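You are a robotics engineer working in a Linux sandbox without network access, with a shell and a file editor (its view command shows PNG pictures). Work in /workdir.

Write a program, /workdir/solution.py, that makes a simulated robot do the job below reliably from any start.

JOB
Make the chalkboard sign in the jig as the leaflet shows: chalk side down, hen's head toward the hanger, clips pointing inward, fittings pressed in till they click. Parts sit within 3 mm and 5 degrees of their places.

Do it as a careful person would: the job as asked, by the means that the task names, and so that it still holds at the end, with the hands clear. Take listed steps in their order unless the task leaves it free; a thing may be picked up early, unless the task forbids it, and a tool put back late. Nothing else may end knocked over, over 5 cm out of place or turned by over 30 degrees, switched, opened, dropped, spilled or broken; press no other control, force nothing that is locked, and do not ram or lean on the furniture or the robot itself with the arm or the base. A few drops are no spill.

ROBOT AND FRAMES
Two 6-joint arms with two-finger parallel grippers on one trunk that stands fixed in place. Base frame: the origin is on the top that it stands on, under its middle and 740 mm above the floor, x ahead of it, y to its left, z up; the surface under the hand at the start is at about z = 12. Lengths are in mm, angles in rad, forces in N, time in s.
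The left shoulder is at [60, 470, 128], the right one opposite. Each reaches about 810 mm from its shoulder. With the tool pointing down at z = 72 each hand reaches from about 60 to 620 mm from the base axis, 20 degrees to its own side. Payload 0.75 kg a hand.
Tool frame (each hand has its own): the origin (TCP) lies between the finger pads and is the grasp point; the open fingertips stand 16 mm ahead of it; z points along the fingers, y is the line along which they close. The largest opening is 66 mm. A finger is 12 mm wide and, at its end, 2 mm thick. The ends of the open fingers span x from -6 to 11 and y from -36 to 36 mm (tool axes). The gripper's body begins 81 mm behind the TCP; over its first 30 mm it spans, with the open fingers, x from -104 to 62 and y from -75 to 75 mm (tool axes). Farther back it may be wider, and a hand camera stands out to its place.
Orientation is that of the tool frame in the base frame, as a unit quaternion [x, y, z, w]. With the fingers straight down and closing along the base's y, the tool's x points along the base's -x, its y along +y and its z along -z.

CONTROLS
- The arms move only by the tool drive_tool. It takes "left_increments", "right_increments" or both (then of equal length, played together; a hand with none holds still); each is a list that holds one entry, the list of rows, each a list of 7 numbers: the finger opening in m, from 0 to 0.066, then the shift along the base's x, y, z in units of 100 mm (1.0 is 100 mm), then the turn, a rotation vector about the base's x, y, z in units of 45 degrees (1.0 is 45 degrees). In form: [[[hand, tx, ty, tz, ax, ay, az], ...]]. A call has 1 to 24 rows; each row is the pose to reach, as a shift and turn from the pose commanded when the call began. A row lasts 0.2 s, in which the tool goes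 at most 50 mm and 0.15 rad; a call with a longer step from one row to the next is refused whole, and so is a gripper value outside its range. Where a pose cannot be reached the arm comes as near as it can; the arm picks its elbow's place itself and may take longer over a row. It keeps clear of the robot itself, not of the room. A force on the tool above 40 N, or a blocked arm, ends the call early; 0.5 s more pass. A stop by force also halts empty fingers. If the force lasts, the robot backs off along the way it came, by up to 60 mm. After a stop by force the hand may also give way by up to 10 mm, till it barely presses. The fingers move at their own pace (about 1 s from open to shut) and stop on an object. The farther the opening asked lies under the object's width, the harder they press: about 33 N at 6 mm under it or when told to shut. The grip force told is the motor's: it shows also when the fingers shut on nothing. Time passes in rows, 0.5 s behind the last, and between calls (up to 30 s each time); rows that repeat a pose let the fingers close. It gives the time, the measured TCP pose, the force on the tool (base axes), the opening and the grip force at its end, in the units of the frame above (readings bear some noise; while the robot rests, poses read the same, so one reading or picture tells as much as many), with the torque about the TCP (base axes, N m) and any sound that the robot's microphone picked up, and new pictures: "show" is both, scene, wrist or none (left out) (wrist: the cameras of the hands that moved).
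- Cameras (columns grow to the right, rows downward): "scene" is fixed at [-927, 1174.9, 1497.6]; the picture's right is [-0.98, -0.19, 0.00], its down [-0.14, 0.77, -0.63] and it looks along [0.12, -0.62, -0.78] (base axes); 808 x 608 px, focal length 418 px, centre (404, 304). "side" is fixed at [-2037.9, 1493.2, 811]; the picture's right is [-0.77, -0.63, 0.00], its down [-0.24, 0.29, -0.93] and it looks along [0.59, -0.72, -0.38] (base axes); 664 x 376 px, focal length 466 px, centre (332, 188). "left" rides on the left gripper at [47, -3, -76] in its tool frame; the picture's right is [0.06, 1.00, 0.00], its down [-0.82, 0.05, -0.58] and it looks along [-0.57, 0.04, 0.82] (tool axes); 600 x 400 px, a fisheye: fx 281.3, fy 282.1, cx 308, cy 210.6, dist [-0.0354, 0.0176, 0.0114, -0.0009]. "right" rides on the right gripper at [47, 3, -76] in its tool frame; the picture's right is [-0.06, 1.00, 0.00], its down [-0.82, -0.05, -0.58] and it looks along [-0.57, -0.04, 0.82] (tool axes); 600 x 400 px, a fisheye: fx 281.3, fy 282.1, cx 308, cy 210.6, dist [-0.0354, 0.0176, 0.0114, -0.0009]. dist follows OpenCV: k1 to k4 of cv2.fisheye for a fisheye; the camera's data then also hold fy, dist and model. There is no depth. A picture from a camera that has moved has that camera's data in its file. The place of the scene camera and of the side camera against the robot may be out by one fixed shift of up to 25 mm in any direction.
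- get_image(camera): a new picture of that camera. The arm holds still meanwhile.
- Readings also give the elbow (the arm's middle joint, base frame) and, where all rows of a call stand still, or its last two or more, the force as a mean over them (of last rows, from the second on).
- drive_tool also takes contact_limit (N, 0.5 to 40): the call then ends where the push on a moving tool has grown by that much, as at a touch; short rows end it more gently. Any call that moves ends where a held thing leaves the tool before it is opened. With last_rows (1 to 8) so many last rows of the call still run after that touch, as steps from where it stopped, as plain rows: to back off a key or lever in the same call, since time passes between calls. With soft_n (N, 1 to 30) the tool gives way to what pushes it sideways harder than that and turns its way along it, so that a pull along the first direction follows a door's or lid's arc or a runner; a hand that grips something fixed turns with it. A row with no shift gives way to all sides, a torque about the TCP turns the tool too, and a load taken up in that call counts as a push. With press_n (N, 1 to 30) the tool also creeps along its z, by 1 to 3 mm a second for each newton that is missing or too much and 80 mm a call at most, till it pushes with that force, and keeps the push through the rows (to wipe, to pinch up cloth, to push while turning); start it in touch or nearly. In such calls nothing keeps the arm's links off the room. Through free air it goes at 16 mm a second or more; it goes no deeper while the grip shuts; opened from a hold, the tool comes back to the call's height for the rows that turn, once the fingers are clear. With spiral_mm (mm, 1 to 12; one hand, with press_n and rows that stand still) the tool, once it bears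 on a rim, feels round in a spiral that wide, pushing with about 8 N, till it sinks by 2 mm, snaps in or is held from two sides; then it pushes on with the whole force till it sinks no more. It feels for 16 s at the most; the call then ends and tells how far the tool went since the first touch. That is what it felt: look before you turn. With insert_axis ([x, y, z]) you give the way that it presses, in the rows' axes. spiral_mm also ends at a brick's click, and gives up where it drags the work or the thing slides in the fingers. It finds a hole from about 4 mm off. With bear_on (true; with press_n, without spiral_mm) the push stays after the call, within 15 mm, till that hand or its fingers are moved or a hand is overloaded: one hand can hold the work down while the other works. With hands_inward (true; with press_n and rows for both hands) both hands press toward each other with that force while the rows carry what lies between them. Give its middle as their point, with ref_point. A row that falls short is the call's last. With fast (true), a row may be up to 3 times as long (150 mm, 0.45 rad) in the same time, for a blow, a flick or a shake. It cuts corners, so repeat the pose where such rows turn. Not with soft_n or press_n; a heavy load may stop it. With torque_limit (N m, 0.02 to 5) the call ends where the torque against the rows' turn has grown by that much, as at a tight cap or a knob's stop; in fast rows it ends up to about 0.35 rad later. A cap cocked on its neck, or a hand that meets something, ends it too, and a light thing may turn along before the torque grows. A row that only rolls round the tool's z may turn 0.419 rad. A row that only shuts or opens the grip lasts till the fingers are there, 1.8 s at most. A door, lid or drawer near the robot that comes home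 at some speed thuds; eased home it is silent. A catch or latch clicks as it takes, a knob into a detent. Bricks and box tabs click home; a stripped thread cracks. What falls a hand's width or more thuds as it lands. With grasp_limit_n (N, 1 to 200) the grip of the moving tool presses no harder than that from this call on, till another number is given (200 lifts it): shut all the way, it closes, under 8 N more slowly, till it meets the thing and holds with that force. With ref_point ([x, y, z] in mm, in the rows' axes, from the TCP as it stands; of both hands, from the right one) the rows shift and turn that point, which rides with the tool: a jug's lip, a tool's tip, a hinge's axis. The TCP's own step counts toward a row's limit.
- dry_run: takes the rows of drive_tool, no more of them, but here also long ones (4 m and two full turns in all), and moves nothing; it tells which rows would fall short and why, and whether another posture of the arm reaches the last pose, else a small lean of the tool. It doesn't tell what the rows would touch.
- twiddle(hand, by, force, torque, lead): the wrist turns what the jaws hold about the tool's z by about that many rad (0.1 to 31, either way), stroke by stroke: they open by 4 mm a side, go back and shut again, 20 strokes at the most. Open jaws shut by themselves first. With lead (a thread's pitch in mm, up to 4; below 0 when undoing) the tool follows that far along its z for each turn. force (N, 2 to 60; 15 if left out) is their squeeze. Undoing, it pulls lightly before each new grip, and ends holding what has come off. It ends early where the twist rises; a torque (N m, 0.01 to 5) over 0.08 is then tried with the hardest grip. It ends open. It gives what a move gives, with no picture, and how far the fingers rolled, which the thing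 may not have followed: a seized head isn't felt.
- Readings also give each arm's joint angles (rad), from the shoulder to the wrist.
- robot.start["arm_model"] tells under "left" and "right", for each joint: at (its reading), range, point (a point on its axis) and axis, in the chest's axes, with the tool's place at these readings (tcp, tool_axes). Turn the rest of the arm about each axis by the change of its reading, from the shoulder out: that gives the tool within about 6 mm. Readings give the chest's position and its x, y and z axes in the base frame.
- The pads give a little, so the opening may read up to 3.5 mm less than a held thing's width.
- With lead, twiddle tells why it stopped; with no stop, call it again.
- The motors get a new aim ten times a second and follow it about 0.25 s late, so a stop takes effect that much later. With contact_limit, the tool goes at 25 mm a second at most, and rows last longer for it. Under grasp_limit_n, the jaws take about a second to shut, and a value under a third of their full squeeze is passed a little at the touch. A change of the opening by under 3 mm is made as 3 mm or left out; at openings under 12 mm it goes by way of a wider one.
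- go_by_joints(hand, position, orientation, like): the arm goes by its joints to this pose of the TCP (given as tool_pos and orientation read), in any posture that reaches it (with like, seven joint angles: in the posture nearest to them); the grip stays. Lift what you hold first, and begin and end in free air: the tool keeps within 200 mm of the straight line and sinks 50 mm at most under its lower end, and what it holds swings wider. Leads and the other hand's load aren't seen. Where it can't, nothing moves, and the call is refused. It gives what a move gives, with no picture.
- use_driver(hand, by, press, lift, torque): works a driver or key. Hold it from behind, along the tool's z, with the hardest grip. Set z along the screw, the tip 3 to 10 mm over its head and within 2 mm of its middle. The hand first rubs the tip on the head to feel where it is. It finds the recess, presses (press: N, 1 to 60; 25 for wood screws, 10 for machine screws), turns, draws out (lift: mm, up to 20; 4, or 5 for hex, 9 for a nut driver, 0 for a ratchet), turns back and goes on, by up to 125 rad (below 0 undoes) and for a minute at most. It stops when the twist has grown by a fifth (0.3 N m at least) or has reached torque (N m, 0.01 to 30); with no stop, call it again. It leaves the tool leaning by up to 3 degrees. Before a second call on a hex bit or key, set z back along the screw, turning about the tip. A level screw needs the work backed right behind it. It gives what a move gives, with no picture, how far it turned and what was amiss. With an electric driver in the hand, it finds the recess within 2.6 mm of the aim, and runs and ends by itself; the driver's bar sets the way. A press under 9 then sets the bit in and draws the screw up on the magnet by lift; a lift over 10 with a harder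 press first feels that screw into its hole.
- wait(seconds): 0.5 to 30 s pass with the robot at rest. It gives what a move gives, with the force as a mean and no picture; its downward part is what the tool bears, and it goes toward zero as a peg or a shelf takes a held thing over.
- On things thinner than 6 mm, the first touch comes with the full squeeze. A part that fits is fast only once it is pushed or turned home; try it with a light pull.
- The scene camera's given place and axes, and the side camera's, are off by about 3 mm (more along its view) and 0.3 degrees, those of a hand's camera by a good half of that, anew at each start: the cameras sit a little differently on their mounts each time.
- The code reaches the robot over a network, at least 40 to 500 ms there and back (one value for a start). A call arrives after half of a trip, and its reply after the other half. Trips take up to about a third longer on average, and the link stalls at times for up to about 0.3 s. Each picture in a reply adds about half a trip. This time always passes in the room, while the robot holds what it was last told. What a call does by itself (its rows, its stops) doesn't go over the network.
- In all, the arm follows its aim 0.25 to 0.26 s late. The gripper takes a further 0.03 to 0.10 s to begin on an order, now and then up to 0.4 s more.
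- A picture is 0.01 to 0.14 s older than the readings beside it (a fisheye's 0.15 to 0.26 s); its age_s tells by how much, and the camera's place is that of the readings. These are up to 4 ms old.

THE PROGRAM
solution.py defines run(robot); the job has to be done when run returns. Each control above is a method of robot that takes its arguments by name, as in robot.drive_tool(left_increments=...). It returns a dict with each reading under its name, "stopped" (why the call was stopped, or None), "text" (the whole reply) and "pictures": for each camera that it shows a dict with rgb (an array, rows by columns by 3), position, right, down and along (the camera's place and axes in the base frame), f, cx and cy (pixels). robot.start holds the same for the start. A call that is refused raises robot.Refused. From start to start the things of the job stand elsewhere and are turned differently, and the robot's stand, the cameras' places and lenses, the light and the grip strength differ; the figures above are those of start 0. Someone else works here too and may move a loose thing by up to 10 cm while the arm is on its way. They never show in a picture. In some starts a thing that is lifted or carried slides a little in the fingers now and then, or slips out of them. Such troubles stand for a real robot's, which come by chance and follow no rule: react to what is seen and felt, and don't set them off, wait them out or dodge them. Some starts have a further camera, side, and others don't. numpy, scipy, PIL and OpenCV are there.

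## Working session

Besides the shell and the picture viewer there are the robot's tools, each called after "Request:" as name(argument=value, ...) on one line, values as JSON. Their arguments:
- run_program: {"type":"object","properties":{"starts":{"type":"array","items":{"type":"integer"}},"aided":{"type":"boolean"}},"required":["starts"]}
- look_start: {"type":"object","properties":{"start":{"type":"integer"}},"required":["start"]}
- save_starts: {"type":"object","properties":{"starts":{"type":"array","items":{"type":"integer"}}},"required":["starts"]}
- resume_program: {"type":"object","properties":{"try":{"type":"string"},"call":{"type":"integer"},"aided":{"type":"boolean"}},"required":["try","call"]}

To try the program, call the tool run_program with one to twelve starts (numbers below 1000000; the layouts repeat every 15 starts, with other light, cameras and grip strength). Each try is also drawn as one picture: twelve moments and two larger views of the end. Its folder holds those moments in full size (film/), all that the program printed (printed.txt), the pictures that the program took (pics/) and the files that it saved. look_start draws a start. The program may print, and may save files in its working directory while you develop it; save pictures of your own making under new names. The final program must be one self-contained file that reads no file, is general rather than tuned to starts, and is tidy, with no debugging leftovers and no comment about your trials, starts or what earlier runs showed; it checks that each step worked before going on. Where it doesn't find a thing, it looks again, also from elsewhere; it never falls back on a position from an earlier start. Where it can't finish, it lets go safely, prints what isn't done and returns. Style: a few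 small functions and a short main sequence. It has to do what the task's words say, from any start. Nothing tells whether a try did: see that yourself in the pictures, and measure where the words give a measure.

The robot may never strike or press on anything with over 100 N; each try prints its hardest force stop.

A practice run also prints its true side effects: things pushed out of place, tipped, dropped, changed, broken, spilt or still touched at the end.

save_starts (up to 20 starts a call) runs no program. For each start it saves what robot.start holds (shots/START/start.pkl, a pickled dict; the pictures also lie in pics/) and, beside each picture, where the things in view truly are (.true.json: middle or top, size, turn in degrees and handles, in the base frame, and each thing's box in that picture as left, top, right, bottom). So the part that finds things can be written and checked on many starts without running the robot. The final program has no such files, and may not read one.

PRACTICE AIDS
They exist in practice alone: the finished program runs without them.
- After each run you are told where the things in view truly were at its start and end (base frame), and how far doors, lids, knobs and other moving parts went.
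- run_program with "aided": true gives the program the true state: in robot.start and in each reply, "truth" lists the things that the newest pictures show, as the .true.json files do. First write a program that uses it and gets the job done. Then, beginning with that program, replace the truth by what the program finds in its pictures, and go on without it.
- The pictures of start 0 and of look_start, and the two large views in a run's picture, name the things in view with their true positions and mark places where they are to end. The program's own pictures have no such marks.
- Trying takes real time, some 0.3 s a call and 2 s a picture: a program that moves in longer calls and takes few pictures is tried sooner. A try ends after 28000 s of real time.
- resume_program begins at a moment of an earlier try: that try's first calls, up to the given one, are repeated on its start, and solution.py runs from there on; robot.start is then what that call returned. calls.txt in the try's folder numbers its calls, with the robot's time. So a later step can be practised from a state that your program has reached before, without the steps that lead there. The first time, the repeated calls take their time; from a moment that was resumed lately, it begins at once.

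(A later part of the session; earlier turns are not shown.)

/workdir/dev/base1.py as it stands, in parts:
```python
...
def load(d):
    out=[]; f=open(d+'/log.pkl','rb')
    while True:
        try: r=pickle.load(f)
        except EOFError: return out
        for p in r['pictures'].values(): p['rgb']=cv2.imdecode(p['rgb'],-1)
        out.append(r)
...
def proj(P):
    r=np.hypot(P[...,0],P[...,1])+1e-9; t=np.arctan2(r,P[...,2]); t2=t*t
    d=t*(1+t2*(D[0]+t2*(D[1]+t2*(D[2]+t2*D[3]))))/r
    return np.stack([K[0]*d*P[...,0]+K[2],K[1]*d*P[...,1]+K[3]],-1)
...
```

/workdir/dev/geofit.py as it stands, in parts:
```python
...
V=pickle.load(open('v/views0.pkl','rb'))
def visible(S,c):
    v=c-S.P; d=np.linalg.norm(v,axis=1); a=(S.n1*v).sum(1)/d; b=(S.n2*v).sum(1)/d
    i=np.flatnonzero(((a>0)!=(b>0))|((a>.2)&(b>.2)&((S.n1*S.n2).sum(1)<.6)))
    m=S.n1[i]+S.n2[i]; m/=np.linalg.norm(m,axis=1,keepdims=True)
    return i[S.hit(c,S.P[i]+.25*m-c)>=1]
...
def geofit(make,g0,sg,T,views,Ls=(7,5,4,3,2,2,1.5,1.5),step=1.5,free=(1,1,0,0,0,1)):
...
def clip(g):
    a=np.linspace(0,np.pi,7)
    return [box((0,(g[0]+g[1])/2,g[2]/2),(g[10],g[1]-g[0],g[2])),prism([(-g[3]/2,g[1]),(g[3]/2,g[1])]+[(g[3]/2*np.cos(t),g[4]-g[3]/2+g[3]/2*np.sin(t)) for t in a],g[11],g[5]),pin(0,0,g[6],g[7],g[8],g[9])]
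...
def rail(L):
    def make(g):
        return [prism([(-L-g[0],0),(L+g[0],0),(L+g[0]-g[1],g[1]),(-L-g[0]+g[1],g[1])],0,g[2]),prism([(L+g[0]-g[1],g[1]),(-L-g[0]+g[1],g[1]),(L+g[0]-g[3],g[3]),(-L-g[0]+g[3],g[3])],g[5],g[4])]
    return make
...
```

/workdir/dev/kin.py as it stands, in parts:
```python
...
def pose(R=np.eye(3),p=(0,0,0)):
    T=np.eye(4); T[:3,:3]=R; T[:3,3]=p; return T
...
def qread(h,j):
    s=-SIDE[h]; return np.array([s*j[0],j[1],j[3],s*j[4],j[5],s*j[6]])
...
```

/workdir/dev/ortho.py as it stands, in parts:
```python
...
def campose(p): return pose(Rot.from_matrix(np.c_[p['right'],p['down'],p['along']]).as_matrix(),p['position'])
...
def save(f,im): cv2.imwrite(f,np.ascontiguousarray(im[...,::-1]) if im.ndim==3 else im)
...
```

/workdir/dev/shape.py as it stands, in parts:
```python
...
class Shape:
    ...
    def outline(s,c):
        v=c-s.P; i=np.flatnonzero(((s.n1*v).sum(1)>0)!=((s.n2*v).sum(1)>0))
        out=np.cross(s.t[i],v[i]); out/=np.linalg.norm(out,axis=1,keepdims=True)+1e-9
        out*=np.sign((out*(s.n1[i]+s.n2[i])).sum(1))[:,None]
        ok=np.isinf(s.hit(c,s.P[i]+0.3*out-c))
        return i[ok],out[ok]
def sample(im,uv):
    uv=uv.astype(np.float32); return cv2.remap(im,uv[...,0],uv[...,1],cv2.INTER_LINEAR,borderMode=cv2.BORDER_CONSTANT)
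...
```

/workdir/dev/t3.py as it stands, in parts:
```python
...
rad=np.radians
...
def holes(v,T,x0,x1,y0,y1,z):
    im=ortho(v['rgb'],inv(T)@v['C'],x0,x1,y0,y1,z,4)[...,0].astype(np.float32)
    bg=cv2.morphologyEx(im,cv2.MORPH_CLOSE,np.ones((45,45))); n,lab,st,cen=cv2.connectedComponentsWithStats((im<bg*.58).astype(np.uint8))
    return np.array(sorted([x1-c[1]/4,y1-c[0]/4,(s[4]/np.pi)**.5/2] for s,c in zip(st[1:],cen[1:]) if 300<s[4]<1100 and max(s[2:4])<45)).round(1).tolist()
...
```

View /workdir/v/a.png

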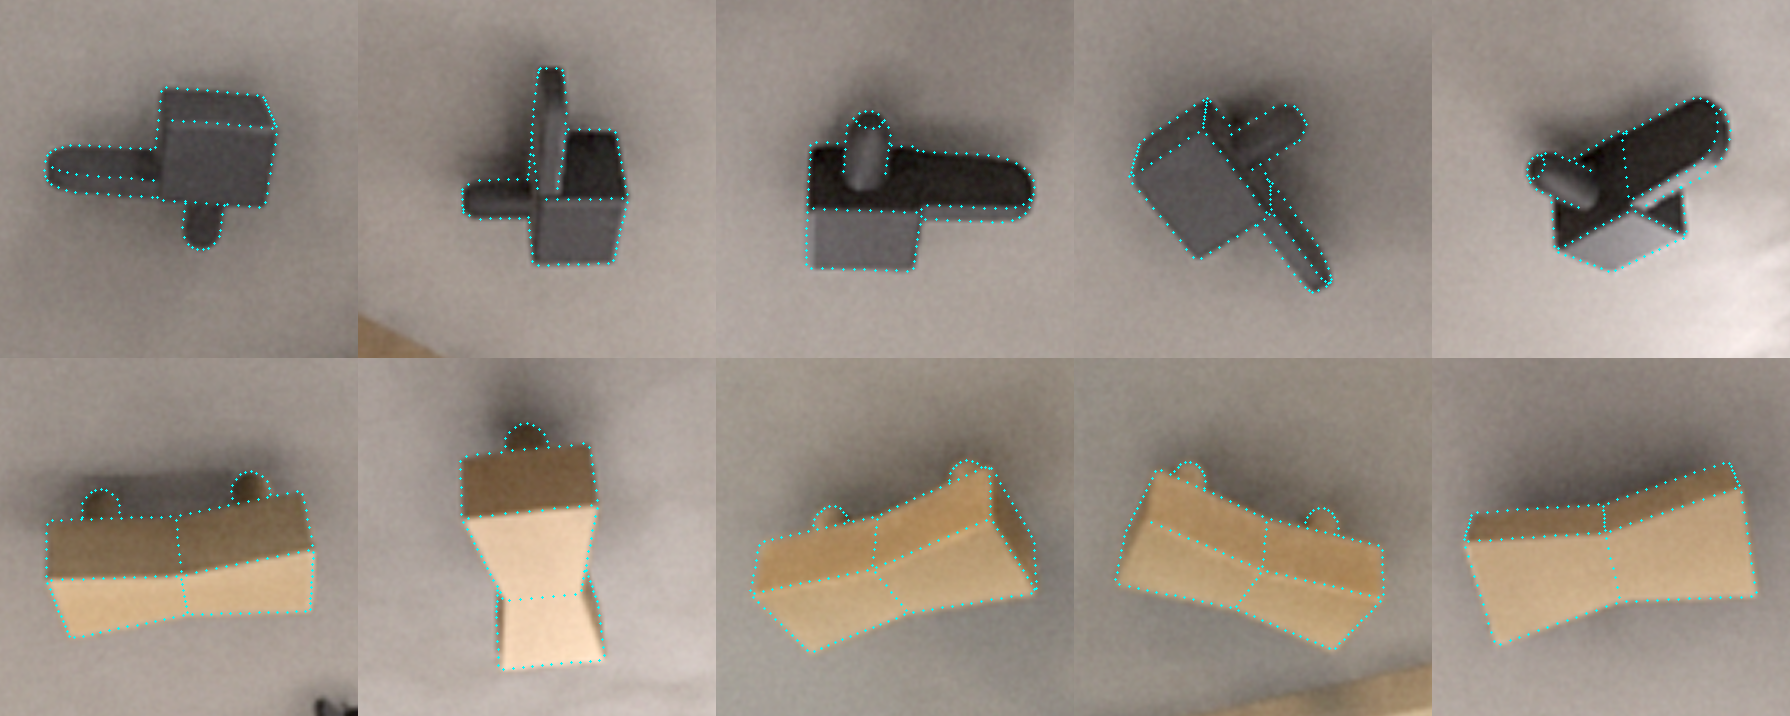

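View /workdir/v/b.png

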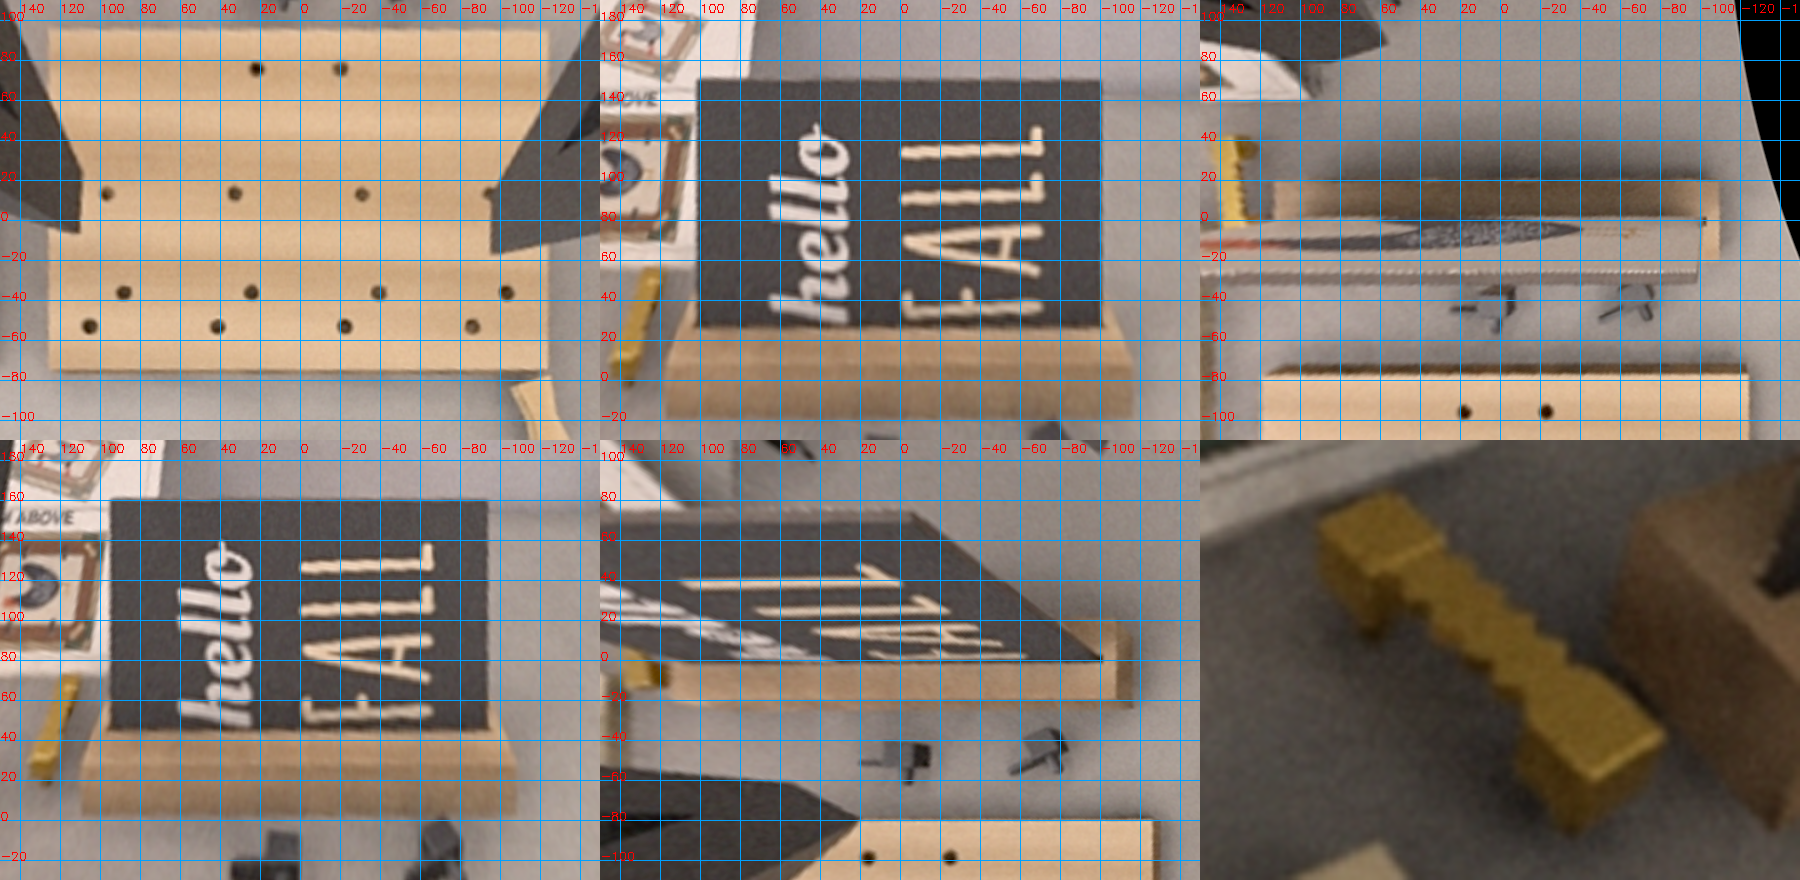

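```bash
cd /workdir; cat > dev/t4.py <<'E'
from t3 import *
ims=[]
for L,c,yaw,ks in((134.5,[345,469,4],-78,(16,17,18,21,'060','064')),(104.5,[465,405,4],-87,(19,20,'067','060'))):
    T=pose(Rz(rad(yaw)),c)@pose(p=[0,-19,0])
    g,T,vs,S=geofit(rail(L),[0,32,18,38,10,0],[1,1,1,1,3,1],T,[V[k] for k in ks],step=3,free=(1,1,1,1,0,1))
    for v in vs: print(holes(v,T,-L,L,2,30,g[2]))
    for v,pt in ((vs[1],[L-25,16,9]),(vs[2],[L-25,16,9])) if L>120 else ((vs[0],[-L+30,16,9]),(vs[3],[-L+30,16,9])):
        A=inv(v['C'])@T; c=proj(tr(A,np.array(pt))); i=visible(S,inv(A)[:3,3]); z=5; half=75
        M=np.array([[z,0,z*(half-c[0])],[0,z,z*(55-c[1])]]); im=cv2.warpAffine(v['rgb'],M,(750,550),flags=cv2.INTER_CUBIC); im=(255*(im/255)**.55).astype(np.uint8)
        for u in proj(tr(A,S.P[i]))*z+M[:,2]: cv2.circle(im,(int(u[0]),int(u[1])),1,(0,255,255),-1)
        ims.append(im[::-1,::-1])
save('v/a.png',np.vstack([np.hstack(ims[:2]),np.hstack(ims[2:])]))
E
python3 dev/t4.py
```

```text
[ 0.03 31.78 17.74 36.44  9.88  0.14] [325.8 463.7   3.4] [-77.9  -0.1  -0. ] 0.2 [-0.4  0.3  0.   0.7  0.8  1.3 -0.1  0.3 -0.5  0.  -0.3 -0.3 -0.6 -0.7  0.5  0.3 -0.4 -0.7]
[[-105.3, 12.3, 6.4], [51.8, 20.3, 6.6]]
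[[51.1, 20.6, 7.0], [70.0, 14.0, 6.7], [105.1, 12.1, 6.8]]
[[-51.2, 20.6, 5.4], [52.3, 20.6, 6.6], [105.7, 12.2, 6.7]]
[[-129.6, 28.0, 7.0], [-105.2, 12.2, 6.0], [-51.8, 20.5, 6.3], [51.7, 20.4, 6.1], [104.9, 12.1, 5.8]]
[[-105.7, 11.8, 6.3], [-52.1, 20.1, 6.6], [52.1, 20.1, 6.7], [105.5, 11.7, 6.2]]
[[-51.0, 20.4, 6.4], [52.4, 20.4, 6.5], [105.2, 12.0, 6.5]]
[-0.06 32.09 17.38 37.13  9.3  -0.42] [445.3 403.4   3.7] [-87.4  -0.1  -0. ] 0.2 [ 0.4 -0.6  1.7 -0.1  0.2 -0.5 -0.6  0.2  0.1  0.3  0.1 -0.8]
[[-75.1, 12.4, 6.9], [-59.1, 3.7, 5.1], [-46.2, 11.1, 5.8], [-20.1, 13.7, 6.9], [22.3, 13.6, 6.7]]
[[-21.1, 13.7, 6.7], [20.6, 13.6, 6.4], [74.9, 12.2, 6.3]]
[[-75.4, 12.3, 6.7], [-21.1, 13.5, 6.7], [20.9, 13.5, 6.5], [75.2, 12.0, 6.4]]
[[-75.5, 12.5, 6.3], [-21.3, 13.8, 5.9]]
```

View /workdir/v/a.png

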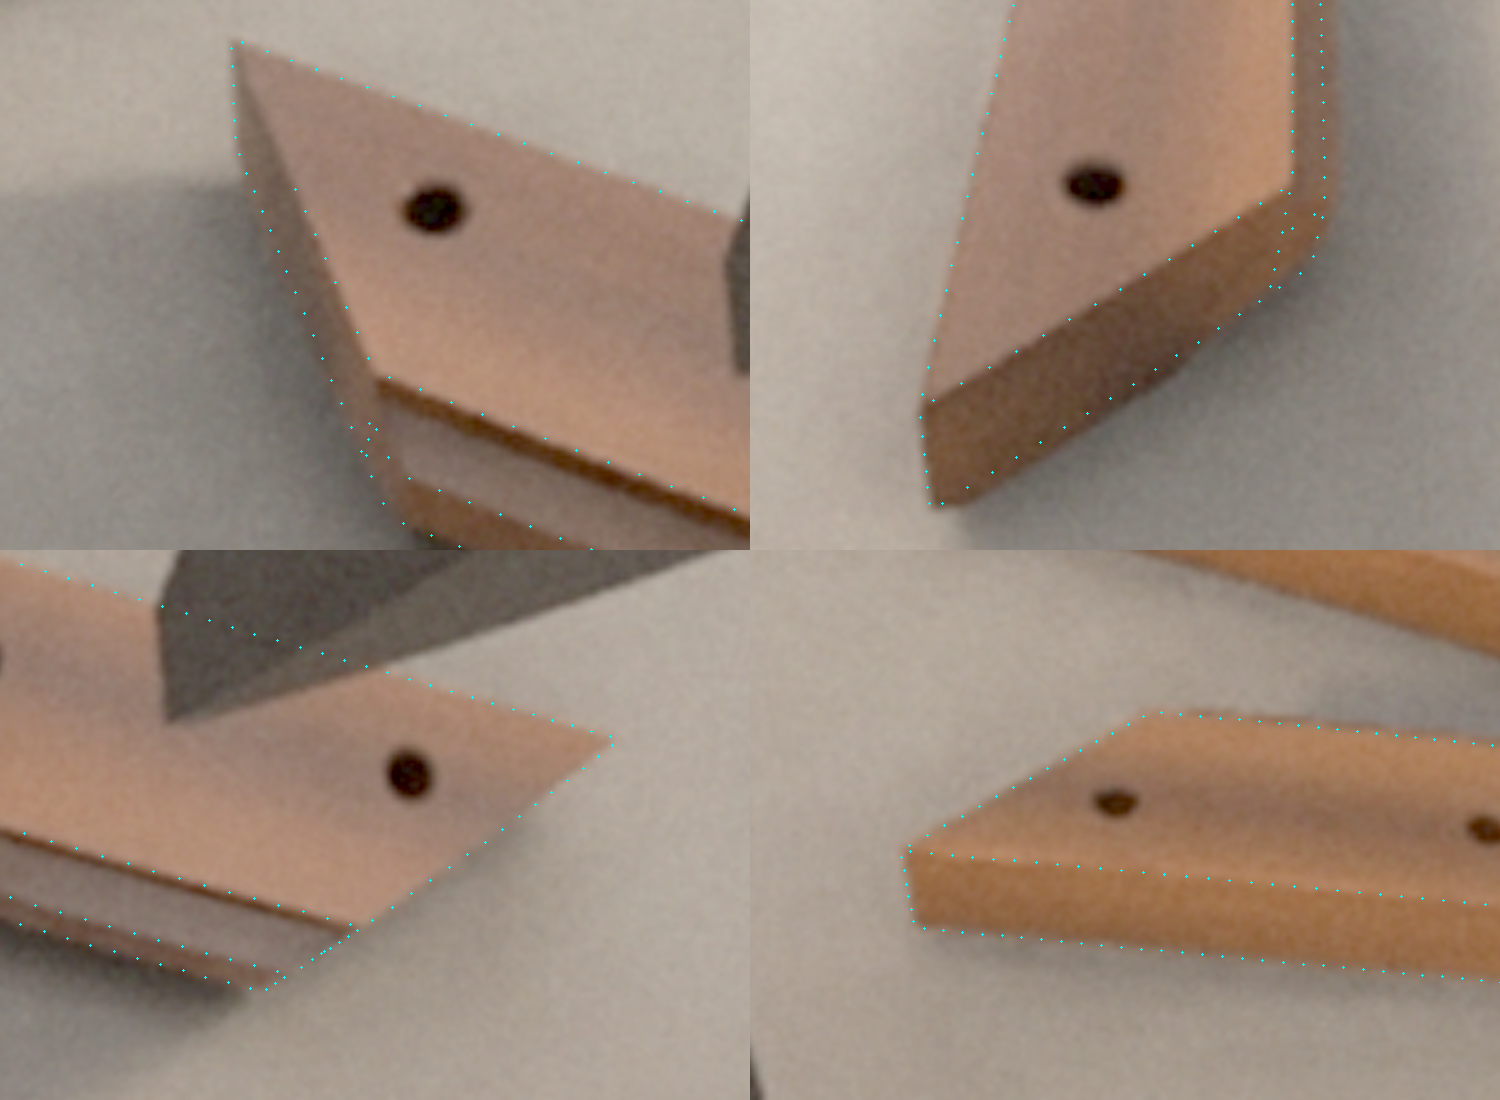

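```bash
cd /workdir; cat > dev/t5.py <<'E'
from geofit import *
# camera place relative to the tool reading
for s in(0,1,8):
    E={h:[] for h in SIDE}
    for r in load(f'runs/004_start{s}'):
        for h,p in r['pictures'].items():
            st=r['state']; T=pose(Rot.from_quat(st[h+'_orientation']).as_matrix(),st[h+'_tool_pos']); A=inv(T)@campose(p)
            E[h].append(np.r_[A[:3,3],1000*Rot.from_matrix(A[:3,:3]@CAM[h][:3,:3].T).as_rotvec(),T[:3,3]-fk(h,qread(h,st[h+'_joint angles']))[:3,3]])
    for h in SIDE: print(s,h,np.mean(E[h],0).round(2),np.std(E[h],0).round(2))
def finger(g,w,k):
    return np.array([[x,k*(w/2+y),z] for z,xs,ys in((16,g[0:2],g[2:4]),(-12,g[4:6],g[6:8])) for x in xs for y in ys])
def fing(g,w): return [finger(g,w,1),finger(g,w,-1)]
g0=np.array([-5,5,0,1.5,-15,12,2,16.]); 
views=[dict(rgb=p['rgb'],h=h,w=r['state']['left_gripper_width'],id=0) for r in load('runs/005_start0') for h,p in r['pictures'].items()][:7]
n=0
for s in range(15):
    d=pickle.load(open(f'shots/{s}/start.pkl','rb'))
    for h in SIDE: views.append(dict(rgb=d['pictures'][h]['rgb'],h=h,w=66.1,id=n)); n+=1
z=np.r_[g0,np.zeros(3*n)]
for L in(10,8,6,4,3,2,2):
    ob=[]
    for v in views:
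        S=Shape(fing(z[:8],v['w']),1.5); A=inv(pose(p=z[8+3*v['id']:11+3*v['id']])@CAM[v['h']]); i,out=S.outline(inv(A)[:3,3]); k=S.P[i,2]>-8; i=i[k]; out=out[k]
        uv=proj(tr(A,S.P[i])); nn=proj(tr(A,S.P[i]+.2*out))-uv; nn/=np.linalg.norm(nn,axis=1,keepdims=True)
        s=np.arange(-L-1,L+1.01,.5); pr=sample(cv2.GaussianBlur(v['rgb'].astype(np.float32).mean(2),(0,0),.6),uv[:,None]+nn[:,None]*s[:,None])
        gr=(pr[:,2:]-pr[:,:-2]); k=gr[:,1:-1].argmax(1)+1; r=np.arange(len(k)); a,b,c=gr[r,k-1],gr[r,k],gr[r,k+1]
        off=s[k+1]+np.clip(.25*(a-c)/np.minimum(a-2*b+c,-1e-6),-.5,.5); ok=(b>9)&(abs(off)<L)&(pr[:,0]<70)
        ob.append((S,i[ok],nn[ok],(uv+nn*off[:,None])[ok]))
    def res(z):
        o=[]
        for v,(S,i,nn,m) in zip(views,ob):
            W=np.vstack(fing(z[:8],v['w'])); P=W[S.ia[i]]+(W[S.ib[i]]-W[S.ia[i]])*S.f[i,None]
            o.append(((proj(tr(inv(CAM[v['h']]),P-z[8+3*v['id']:11+3*v['id']]))-m)*nn).sum(1))
        return np.concatenate(o+[z[8:]*.05])
    sol=least_squares(res,z,loss='soft_l1',f_scale=.5,max_nfev=5); z=sol.x
print(z[:8].round(2),np.median(abs(sol.fun))); print(z[8:].reshape(-1,6).round(1))
ims=[]
for v in views[0],views[5],views[8],views[14]:
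    im=cv2.resize(v['rgb'],None,fx=1.5,fy=1.5); im=(255*(im/255)**.6).astype(np.uint8); A=inv(pose(p=z[8+3*v['id']:11+3*v['id']])@CAM[v['h']]); w=v['w']; g=z[:8]
    sec=[(16,g[0:2],g[2:4]),(-12,g[4:6],g[6:8]),(-30,(-23,17),(3,22)),(-40,(-26,22),(4,25)),(-72,(-26,19),(4,26))]
    for k in(1,-1):
      for a,b in zip(sec,sec[1:]):
        S=Shape([np.array([[x,k*(w/2+y),zz] for zz,xs,ys in(a,b) for x in xs for y in ys])],1)
        for u in proj(tr(A,S.P[S.outline(inv(A)[:3,3])[0]]))*1.5: cv2.circle(im,(int(u[0]),int(u[1])),1,(0,255,255),-1)
    ims.append(im)
save('v/a.png',np.vstack([np.hstack(ims[:2]),np.hstack(ims[2:])]))
E
python3 dev/t5.py
```

```text
0 left [ 46.46  -2.53 -74.95   0.27  -0.14  -0.87  -0.06   0.02   0.25] [0.45 0.4  0.2  1.2  0.91 0.67 0.23 0.24 0.2 ]
0 right [ 46.7    2.41 -76.65  -0.04   0.91  -1.69   0.07  -0.02   0.29] [0.47 0.44 0.2  1.18 0.78 0.89 0.21 0.21 0.34]
1 left [ 46.35  -2.63 -75.16   0.39   0.45  -0.19  -0.05  -0.07   0.28] [0.35 0.37 0.23 1.02 1.03 0.85 0.25 0.28 0.31]
1 right [ 46.59   2.73 -76.53  -0.15   0.34  -0.69   0.13  -0.01   0.19] [0.46 0.58 0.16 0.69 0.77 0.75 0.22 0.26 0.3 ]
8 left [ 46.59  -2.67 -75.04   0.2   -0.27   1.04  -0.1   -0.07   0.29] [0.3  0.39 0.16 0.63 0.81 0.92 0.26 0.27 0.27]
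8 right [ 46.6    2.29 -76.55  -0.27   0.44   0.24  -0.02   0.06   0.35] [0.43 0.31 0.13 0.82 0.68 0.82 0.26 0.21 0.23]
[ -1.78   8.2   -0.02   1.75 -11.87  13.72   2.77  14.01] 0.13124728124796525
[[ 1.   1.  -5.1 -0.3 -0.6  1.7]
 [-0.3 -0.2 -0.5  1.  -1.9  1.6]
 [-0.9  2.5 -4.  -0.   0.  -1.1]
 [-1.3 -0.9 -0.7  1.   0.  -0.6]
 [ 1.8 -1.8 -2.1  0.3 -2.5  0.9]
 [ 2.2 -0.7 -2.8  0.8 -0.3 -1.1]
 [-1.   0.8 -2.5 -1.6  1.2 -0.4]
 [ 0.3  0.4 -1.8 -1.2 -2.2  3. ]
 [ 0.1  0.1 -3.1 -0.7 -1.9 -0.1]
 [ 1.4  1.3 -7.3 -0.5  0.8 -0. ]
 [-0.3 -1.6 -2.3 -0.7  0.5  2.1]
 [-0.4 -0.9 -2.7  1.2 -1.3  0.7]
 [-1.2  0.6  2.9  1.4 -0.3 -1.8]
 [ 0.   0.2 -1.8 -1.4  0.3  0. ]
 [-2.6 -0.2  2.5  1.9 -0.1 -2.1]]
```

View /workdir/v/a.png

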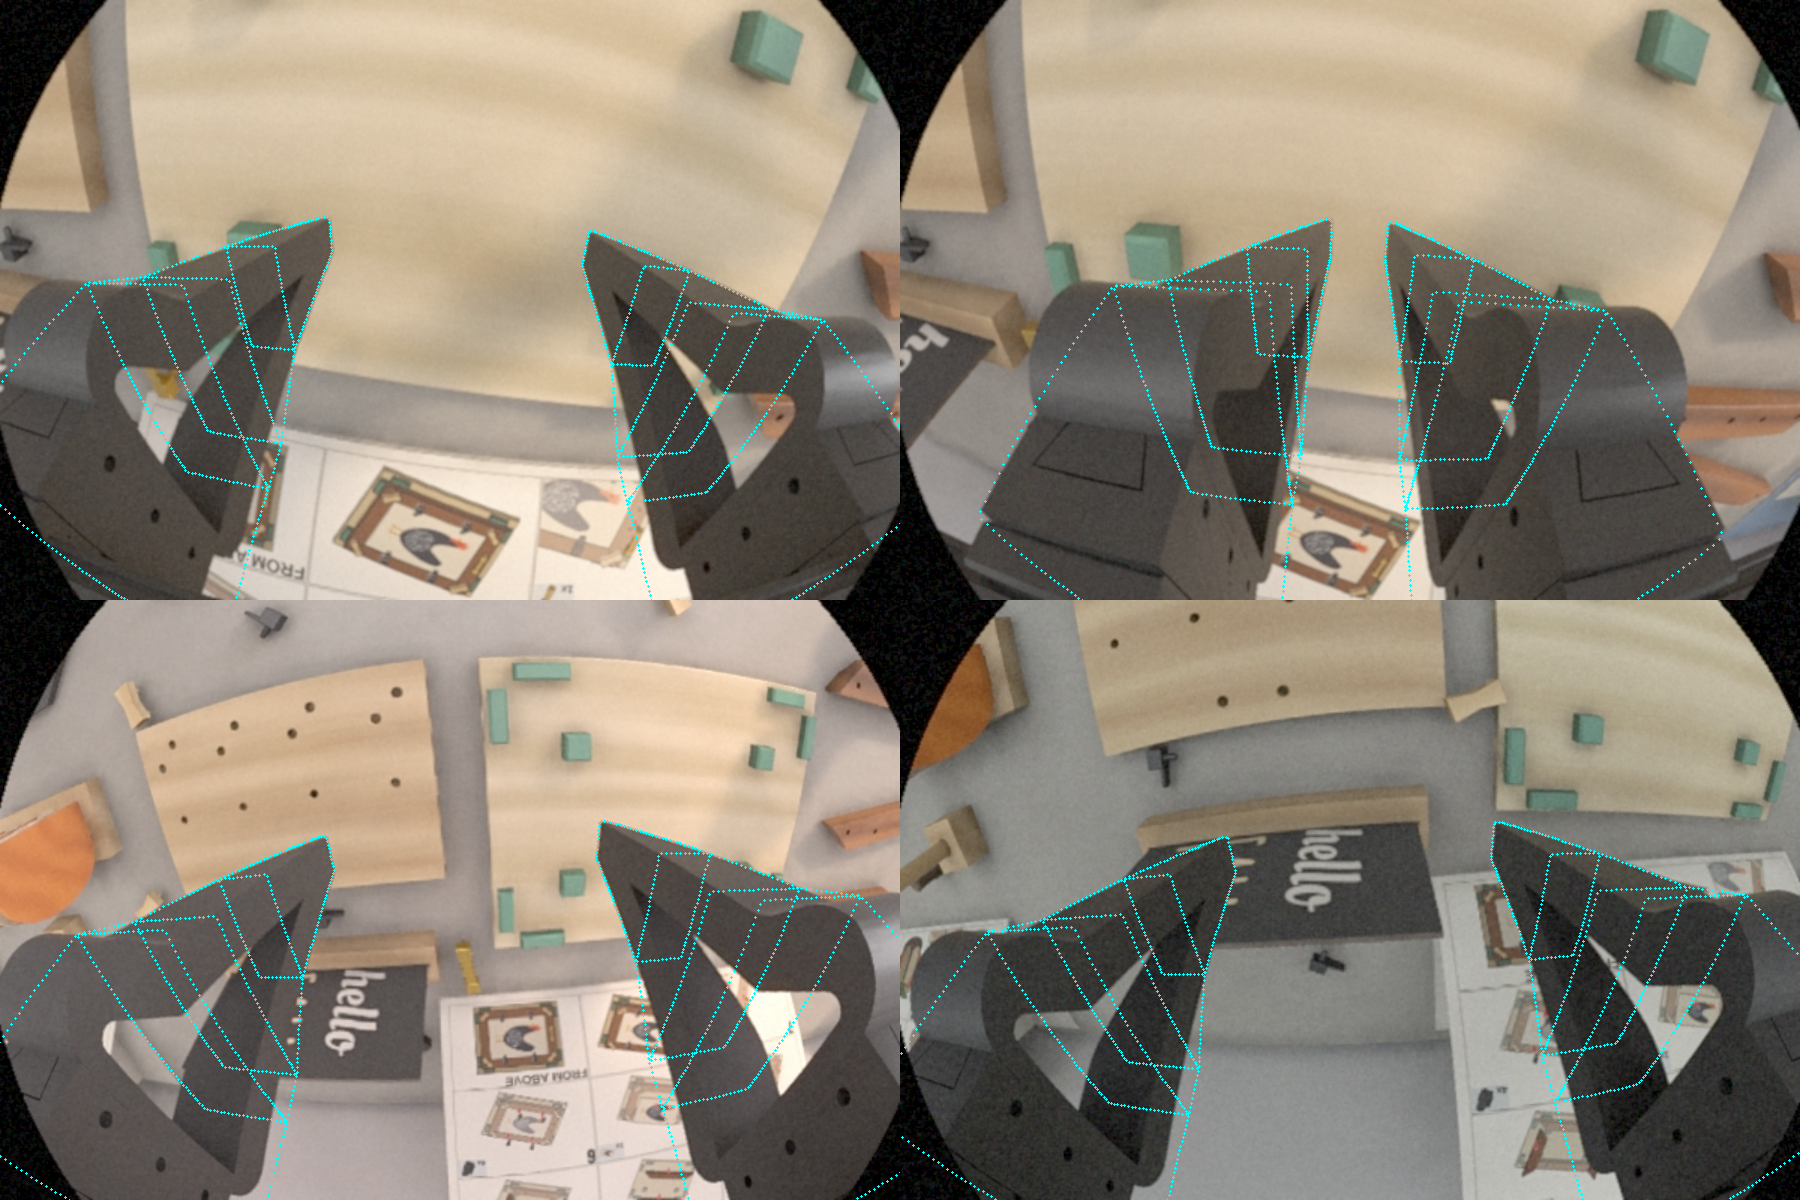

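```bash
cd /workdir && ls && ls dev runs && cat dev/kin.py dev/base1.py
```

```text
dev
pics
runs
shots
solution.py
start0
tools_list.py
v
dev:
__pycache__
base0.py
base1.py
cal0.py
calfit.py
geofit.py
jigfit.py
kin.py
mont.py
ortho.py
shape.py
t1.py
t2.py
t3.py
t4.py
t5.py

runs:
002_start0
003_start0
004_start0
004_start1
004_start8
005_start0
006_start0
import numpy as np
from scipy.spatial.transform import Rotation as Rot
DOWN=np.array([[-1.,0,0],[0,1,0],[0,0,-1]])
def rv(v): return Rot.from_rotvec(v).as_matrix()
def Rz(a): c,s=np.cos(a),np.sin(a); return np.array([[c,-s,0],[s,c,0],[0,0,1.]])
def Ry(a): c,s=np.cos(a),np.sin(a); return np.array([[c,0,s],[0,1.,0],[-s,0,c]])
def Rx(a): c,s=np.cos(a),np.sin(a); return np.array([[1.,0,0],[0,c,-s],[0,s,c]])
def pose(R=np.eye(3),p=(0,0,0)):
    T=np.eye(4); T[:3,:3]=R; T[:3,3]=p; return T
SIDE={'left':1,'right':-1}
UP=np.hypot(300,59.55); UA=np.arctan2(59.55,300)
LO=np.array([-3.054,-1.815,0.035,-3.054,-1.833,-3.054]); HI=np.array([3.054,1.222,3.107,3.054,2.199,3.054])
def qread(h,j):
    s=-SIDE[h]; return np.array([s*j[0],j[1],j[3],s*j[4],j[5],s*j[6]])
def frames(h,q):
    T=pose(Rz(q[0]),[60,470*SIDE[h],128]); out=[T]
    for R,p in ((Ry(q[1]),(0,0,0)),(Ry(q[2]),(59.55,0,300)),(Rz(q[3]),(0,0,200)),(Ry(q[4]),(0,0,100)),(Rz(q[5]),(0,0,200))):
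        T=T@pose(R,p); out.append(T)
    return out
def fk(h,q): return frames(h,q)[-1]
def ik(h,T):
    w=T[:3,3]-200*T[:3,2]-[60,470*SIDE[h],128]
    q0=np.arctan2(w[1],w[0]); r=np.hypot(w[0],w[1]); d=np.hypot(r,w[2])
    c=(d*d-UP*UP-300**2)/(2*UP*300)
    if abs(c)>1: return None
    b=np.arccos(c)
    a=np.arctan2(r,w[2])-np.arctan2(300*np.sin(b),UP+300*np.cos(b))
    q1=a-UA; q2=b+UA
    M=(Rz(q0)@Ry(q1+q2)).T@T[:3,:3]
    q=np.array([q0,q1,q2,np.arctan2(M[1,2],M[0,2]),np.arccos(np.clip(M[2,2],-1,1)),np.arctan2(M[2,1],-M[2,0])])
    return q if np.all((q>LO)&(q<HI)) else None
if __name__=='__main__':
    import pickle
    for s in range(6):
        d=pickle.load(open(f'shots/{s}/start.pkl','rb'))
        for h in SIDE:
            q=qread(h,d[h+'_joint angles']); T=fk(h,q)
            print((T[:3,3]-d[h+'_tool_pos']).round(1),Rot.from_matrix(T[:3,:3]@Rot.from_quat(d[h+'_orientation']).as_matrix().T).as_rotvec().round(3),abs(ik(h,T)-q).max().round(5),end=' ')
            p=d['pictures'][h]; Tr=pose(Rot.from_quat(d[h+'_orientation']).as_matrix(),d[h+'_tool_pos'])
            C=np.linalg.inv(Tr)@pose(np.c_[p['right'],p['down'],p['along']],p['position'])
            print(C[:3,3].round(1),C[:3,0].round(3),C[:3,2].round(3),p['f'],p['fy'],p['cx'],p['cy'],p['dist'],p['rgb'].shape)
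import numpy as np, pickle, cv2, time
from kin import *
CAM={'left':pose(np.array([[0.060,0.998,0.0],[-0.8165,0.049,-0.575],[-0.574,0.035,0.818]]).T,[46.6,-2.9,-75.2]),
     'right':pose(np.array([[-0.060,0.998,0.0],[-0.8165,-0.049,-0.575],[-0.574,-0.035,0.818]]).T,[46.6,2.9,-76.5])}
for T in CAM.values(): T[:3,:3]=Rot.from_matrix(T[:3,:3]).as_matrix()
class B:
    def __init__(s,robot):
        s.r=robot; s.last=robot.start; s.open={'left':66,'right':66}; s.f=open('log.pkl','ab')
        s.cmd={h:s.T(h) for h in SIDE}
    def call(s,name,**kw):
        r=getattr(s.r,name)(**kw)
        if 'time' in r: s.last=r
        rec={k:v for k,v in r.items() if k!='pictures'}
        rec['pictures']={c:{**p,'rgb':cv2.imencode('.png',p['rgb'])[1]} for c,p in (r.get('pictures') or {}).items()}
        rec['call']=(name,kw); rec['state']={k:v for k,v in s.last.items() if k not in('pictures','text','truth')}; rec['cmd']={h:T.copy() for h,T in s.cmd.items()}
        pickle.dump(rec,s.f); s.f.flush()
        return r
    def T(s,h): return pose(Rot.from_quat(s.last[h+'_orientation']).as_matrix(),s.last[h+'_tool_pos'])
    def q(s,h): return qread(h,s.last[h+'_joint angles'])
    def play(s,h,Ts,**kw):
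        for k in range(0,len(Ts),24):
            T0=s.cmd[h]
            rows=[[s.open[h]/1000,*((T[:3,3]-T0[:3,3])/100),*(Rot.from_matrix(T[:3,:3]@T0[:3,:3].T).as_rotvec()/(np.pi/4))] for T in Ts[k:k+24]]
            s.cmd[h]=Ts[k:k+24][-1].copy()
            r=s.call('drive_tool',**{h+'_increments':[[list(map(float,r)) for r in rows]]},**kw)
            odd=[l for l in r['text'].split('\n') if not l.startswith(('left_','right_','chest','time','left joints','right joints'))]
            if odd: print('NOTE',odd)
            if r['stopped']: s.cmd[h]=s.T(h); print('STOP',r['stopped']); break
        return r
    def jmove(s,h,T,hold=1,**kw):
        q0=ik(h,s.cmd[h]); q1=ik(h,T)
        if q0 is None: q0=s.q(h)
        P=[fk(h,q0+(q1-q0)*t) for t in np.linspace(0,1,200)]
        out=[s.cmd[h]]
        for i,A in enumerate(P):
            if i==199 or np.linalg.norm(A[:3,3]-out[-1][:3,3])>40 or Rot.from_matrix(A[:3,:3]@out[-1][:3,:3].T).magnitude()>0.115: out.append(A)
        return s.play(h,out[1:]+[T]*hold,**kw)
    def lmove(s,h,T,step=30,hold=1,**kw):
        T0=s.cmd[h]; d=T[:3,3]-T0[:3,3]; w=Rot.from_matrix(T[:3,:3]@T0[:3,:3].T).as_rotvec()
        n=max(1,int(np.ceil(max(np.linalg.norm(d)/step,np.linalg.norm(w)/0.13))))
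        return s.play(h,[pose(rv(w*i/n)@T0[:3,:3],T0[:3,3]+d*i/n) for i in range(1,n+1)]+[T]*hold,**kw)
    def pic(s,h): return s.call('get_image',camera=h)['pictures'][h]
    def grip(s,h,w,**kw):
        s.open[h]=w; return s.play(h,[s.cmd[h]]*2,**kw)
def load(d):
    out=[]; f=open(d+'/log.pkl','rb')
    while True:
        try: r=pickle.load(f)
        except EOFError: return out
        for p in r['pictures'].values(): p['rgb']=cv2.imdecode(p['rgb'],-1)
        out.append(r)
K=(281.3,282.1,308.0,210.6); D=(-0.0354,0.0176,0.0114,-0.0009)
def proj(P):
    r=np.hypot(P[...,0],P[...,1])+1e-9; t=np.arctan2(r,P[...,2]); t2=t*t
    d=t*(1+t2*(D[0]+t2*(D[1]+t2*(D[2]+t2*D[3]))))/r
    return np.stack([K[0]*d*P[...,0]+K[2],K[1]*d*P[...,1]+K[3]],-1)
def rays(uv):
    uv=np.asarray(uv,float); x=(uv[...,0]-K[2])/K[0]; y=(uv[...,1]-K[3])/K[1]; d=np.hypot(x,y)+1e-12; t=d.copy()
    for _ in range(8):
        t2=t*t; t=t-(t*(1+t2*(D[0]+t2*(D[1]+t2*(D[2]+t2*D[3]))))-d)/(1+t2*(3*D[0]+t2*(5*D[1]+t2*(7*D[2]+9*t2*D[3]))))
    return np.stack([np.sin(t)*x/d,np.sin(t)*y/d,np.cos(t)],-1)
def tr(T,P): return np.asarray(P)@T[:3,:3].T+T[:3,3]
inv=np.linalg.inv
```

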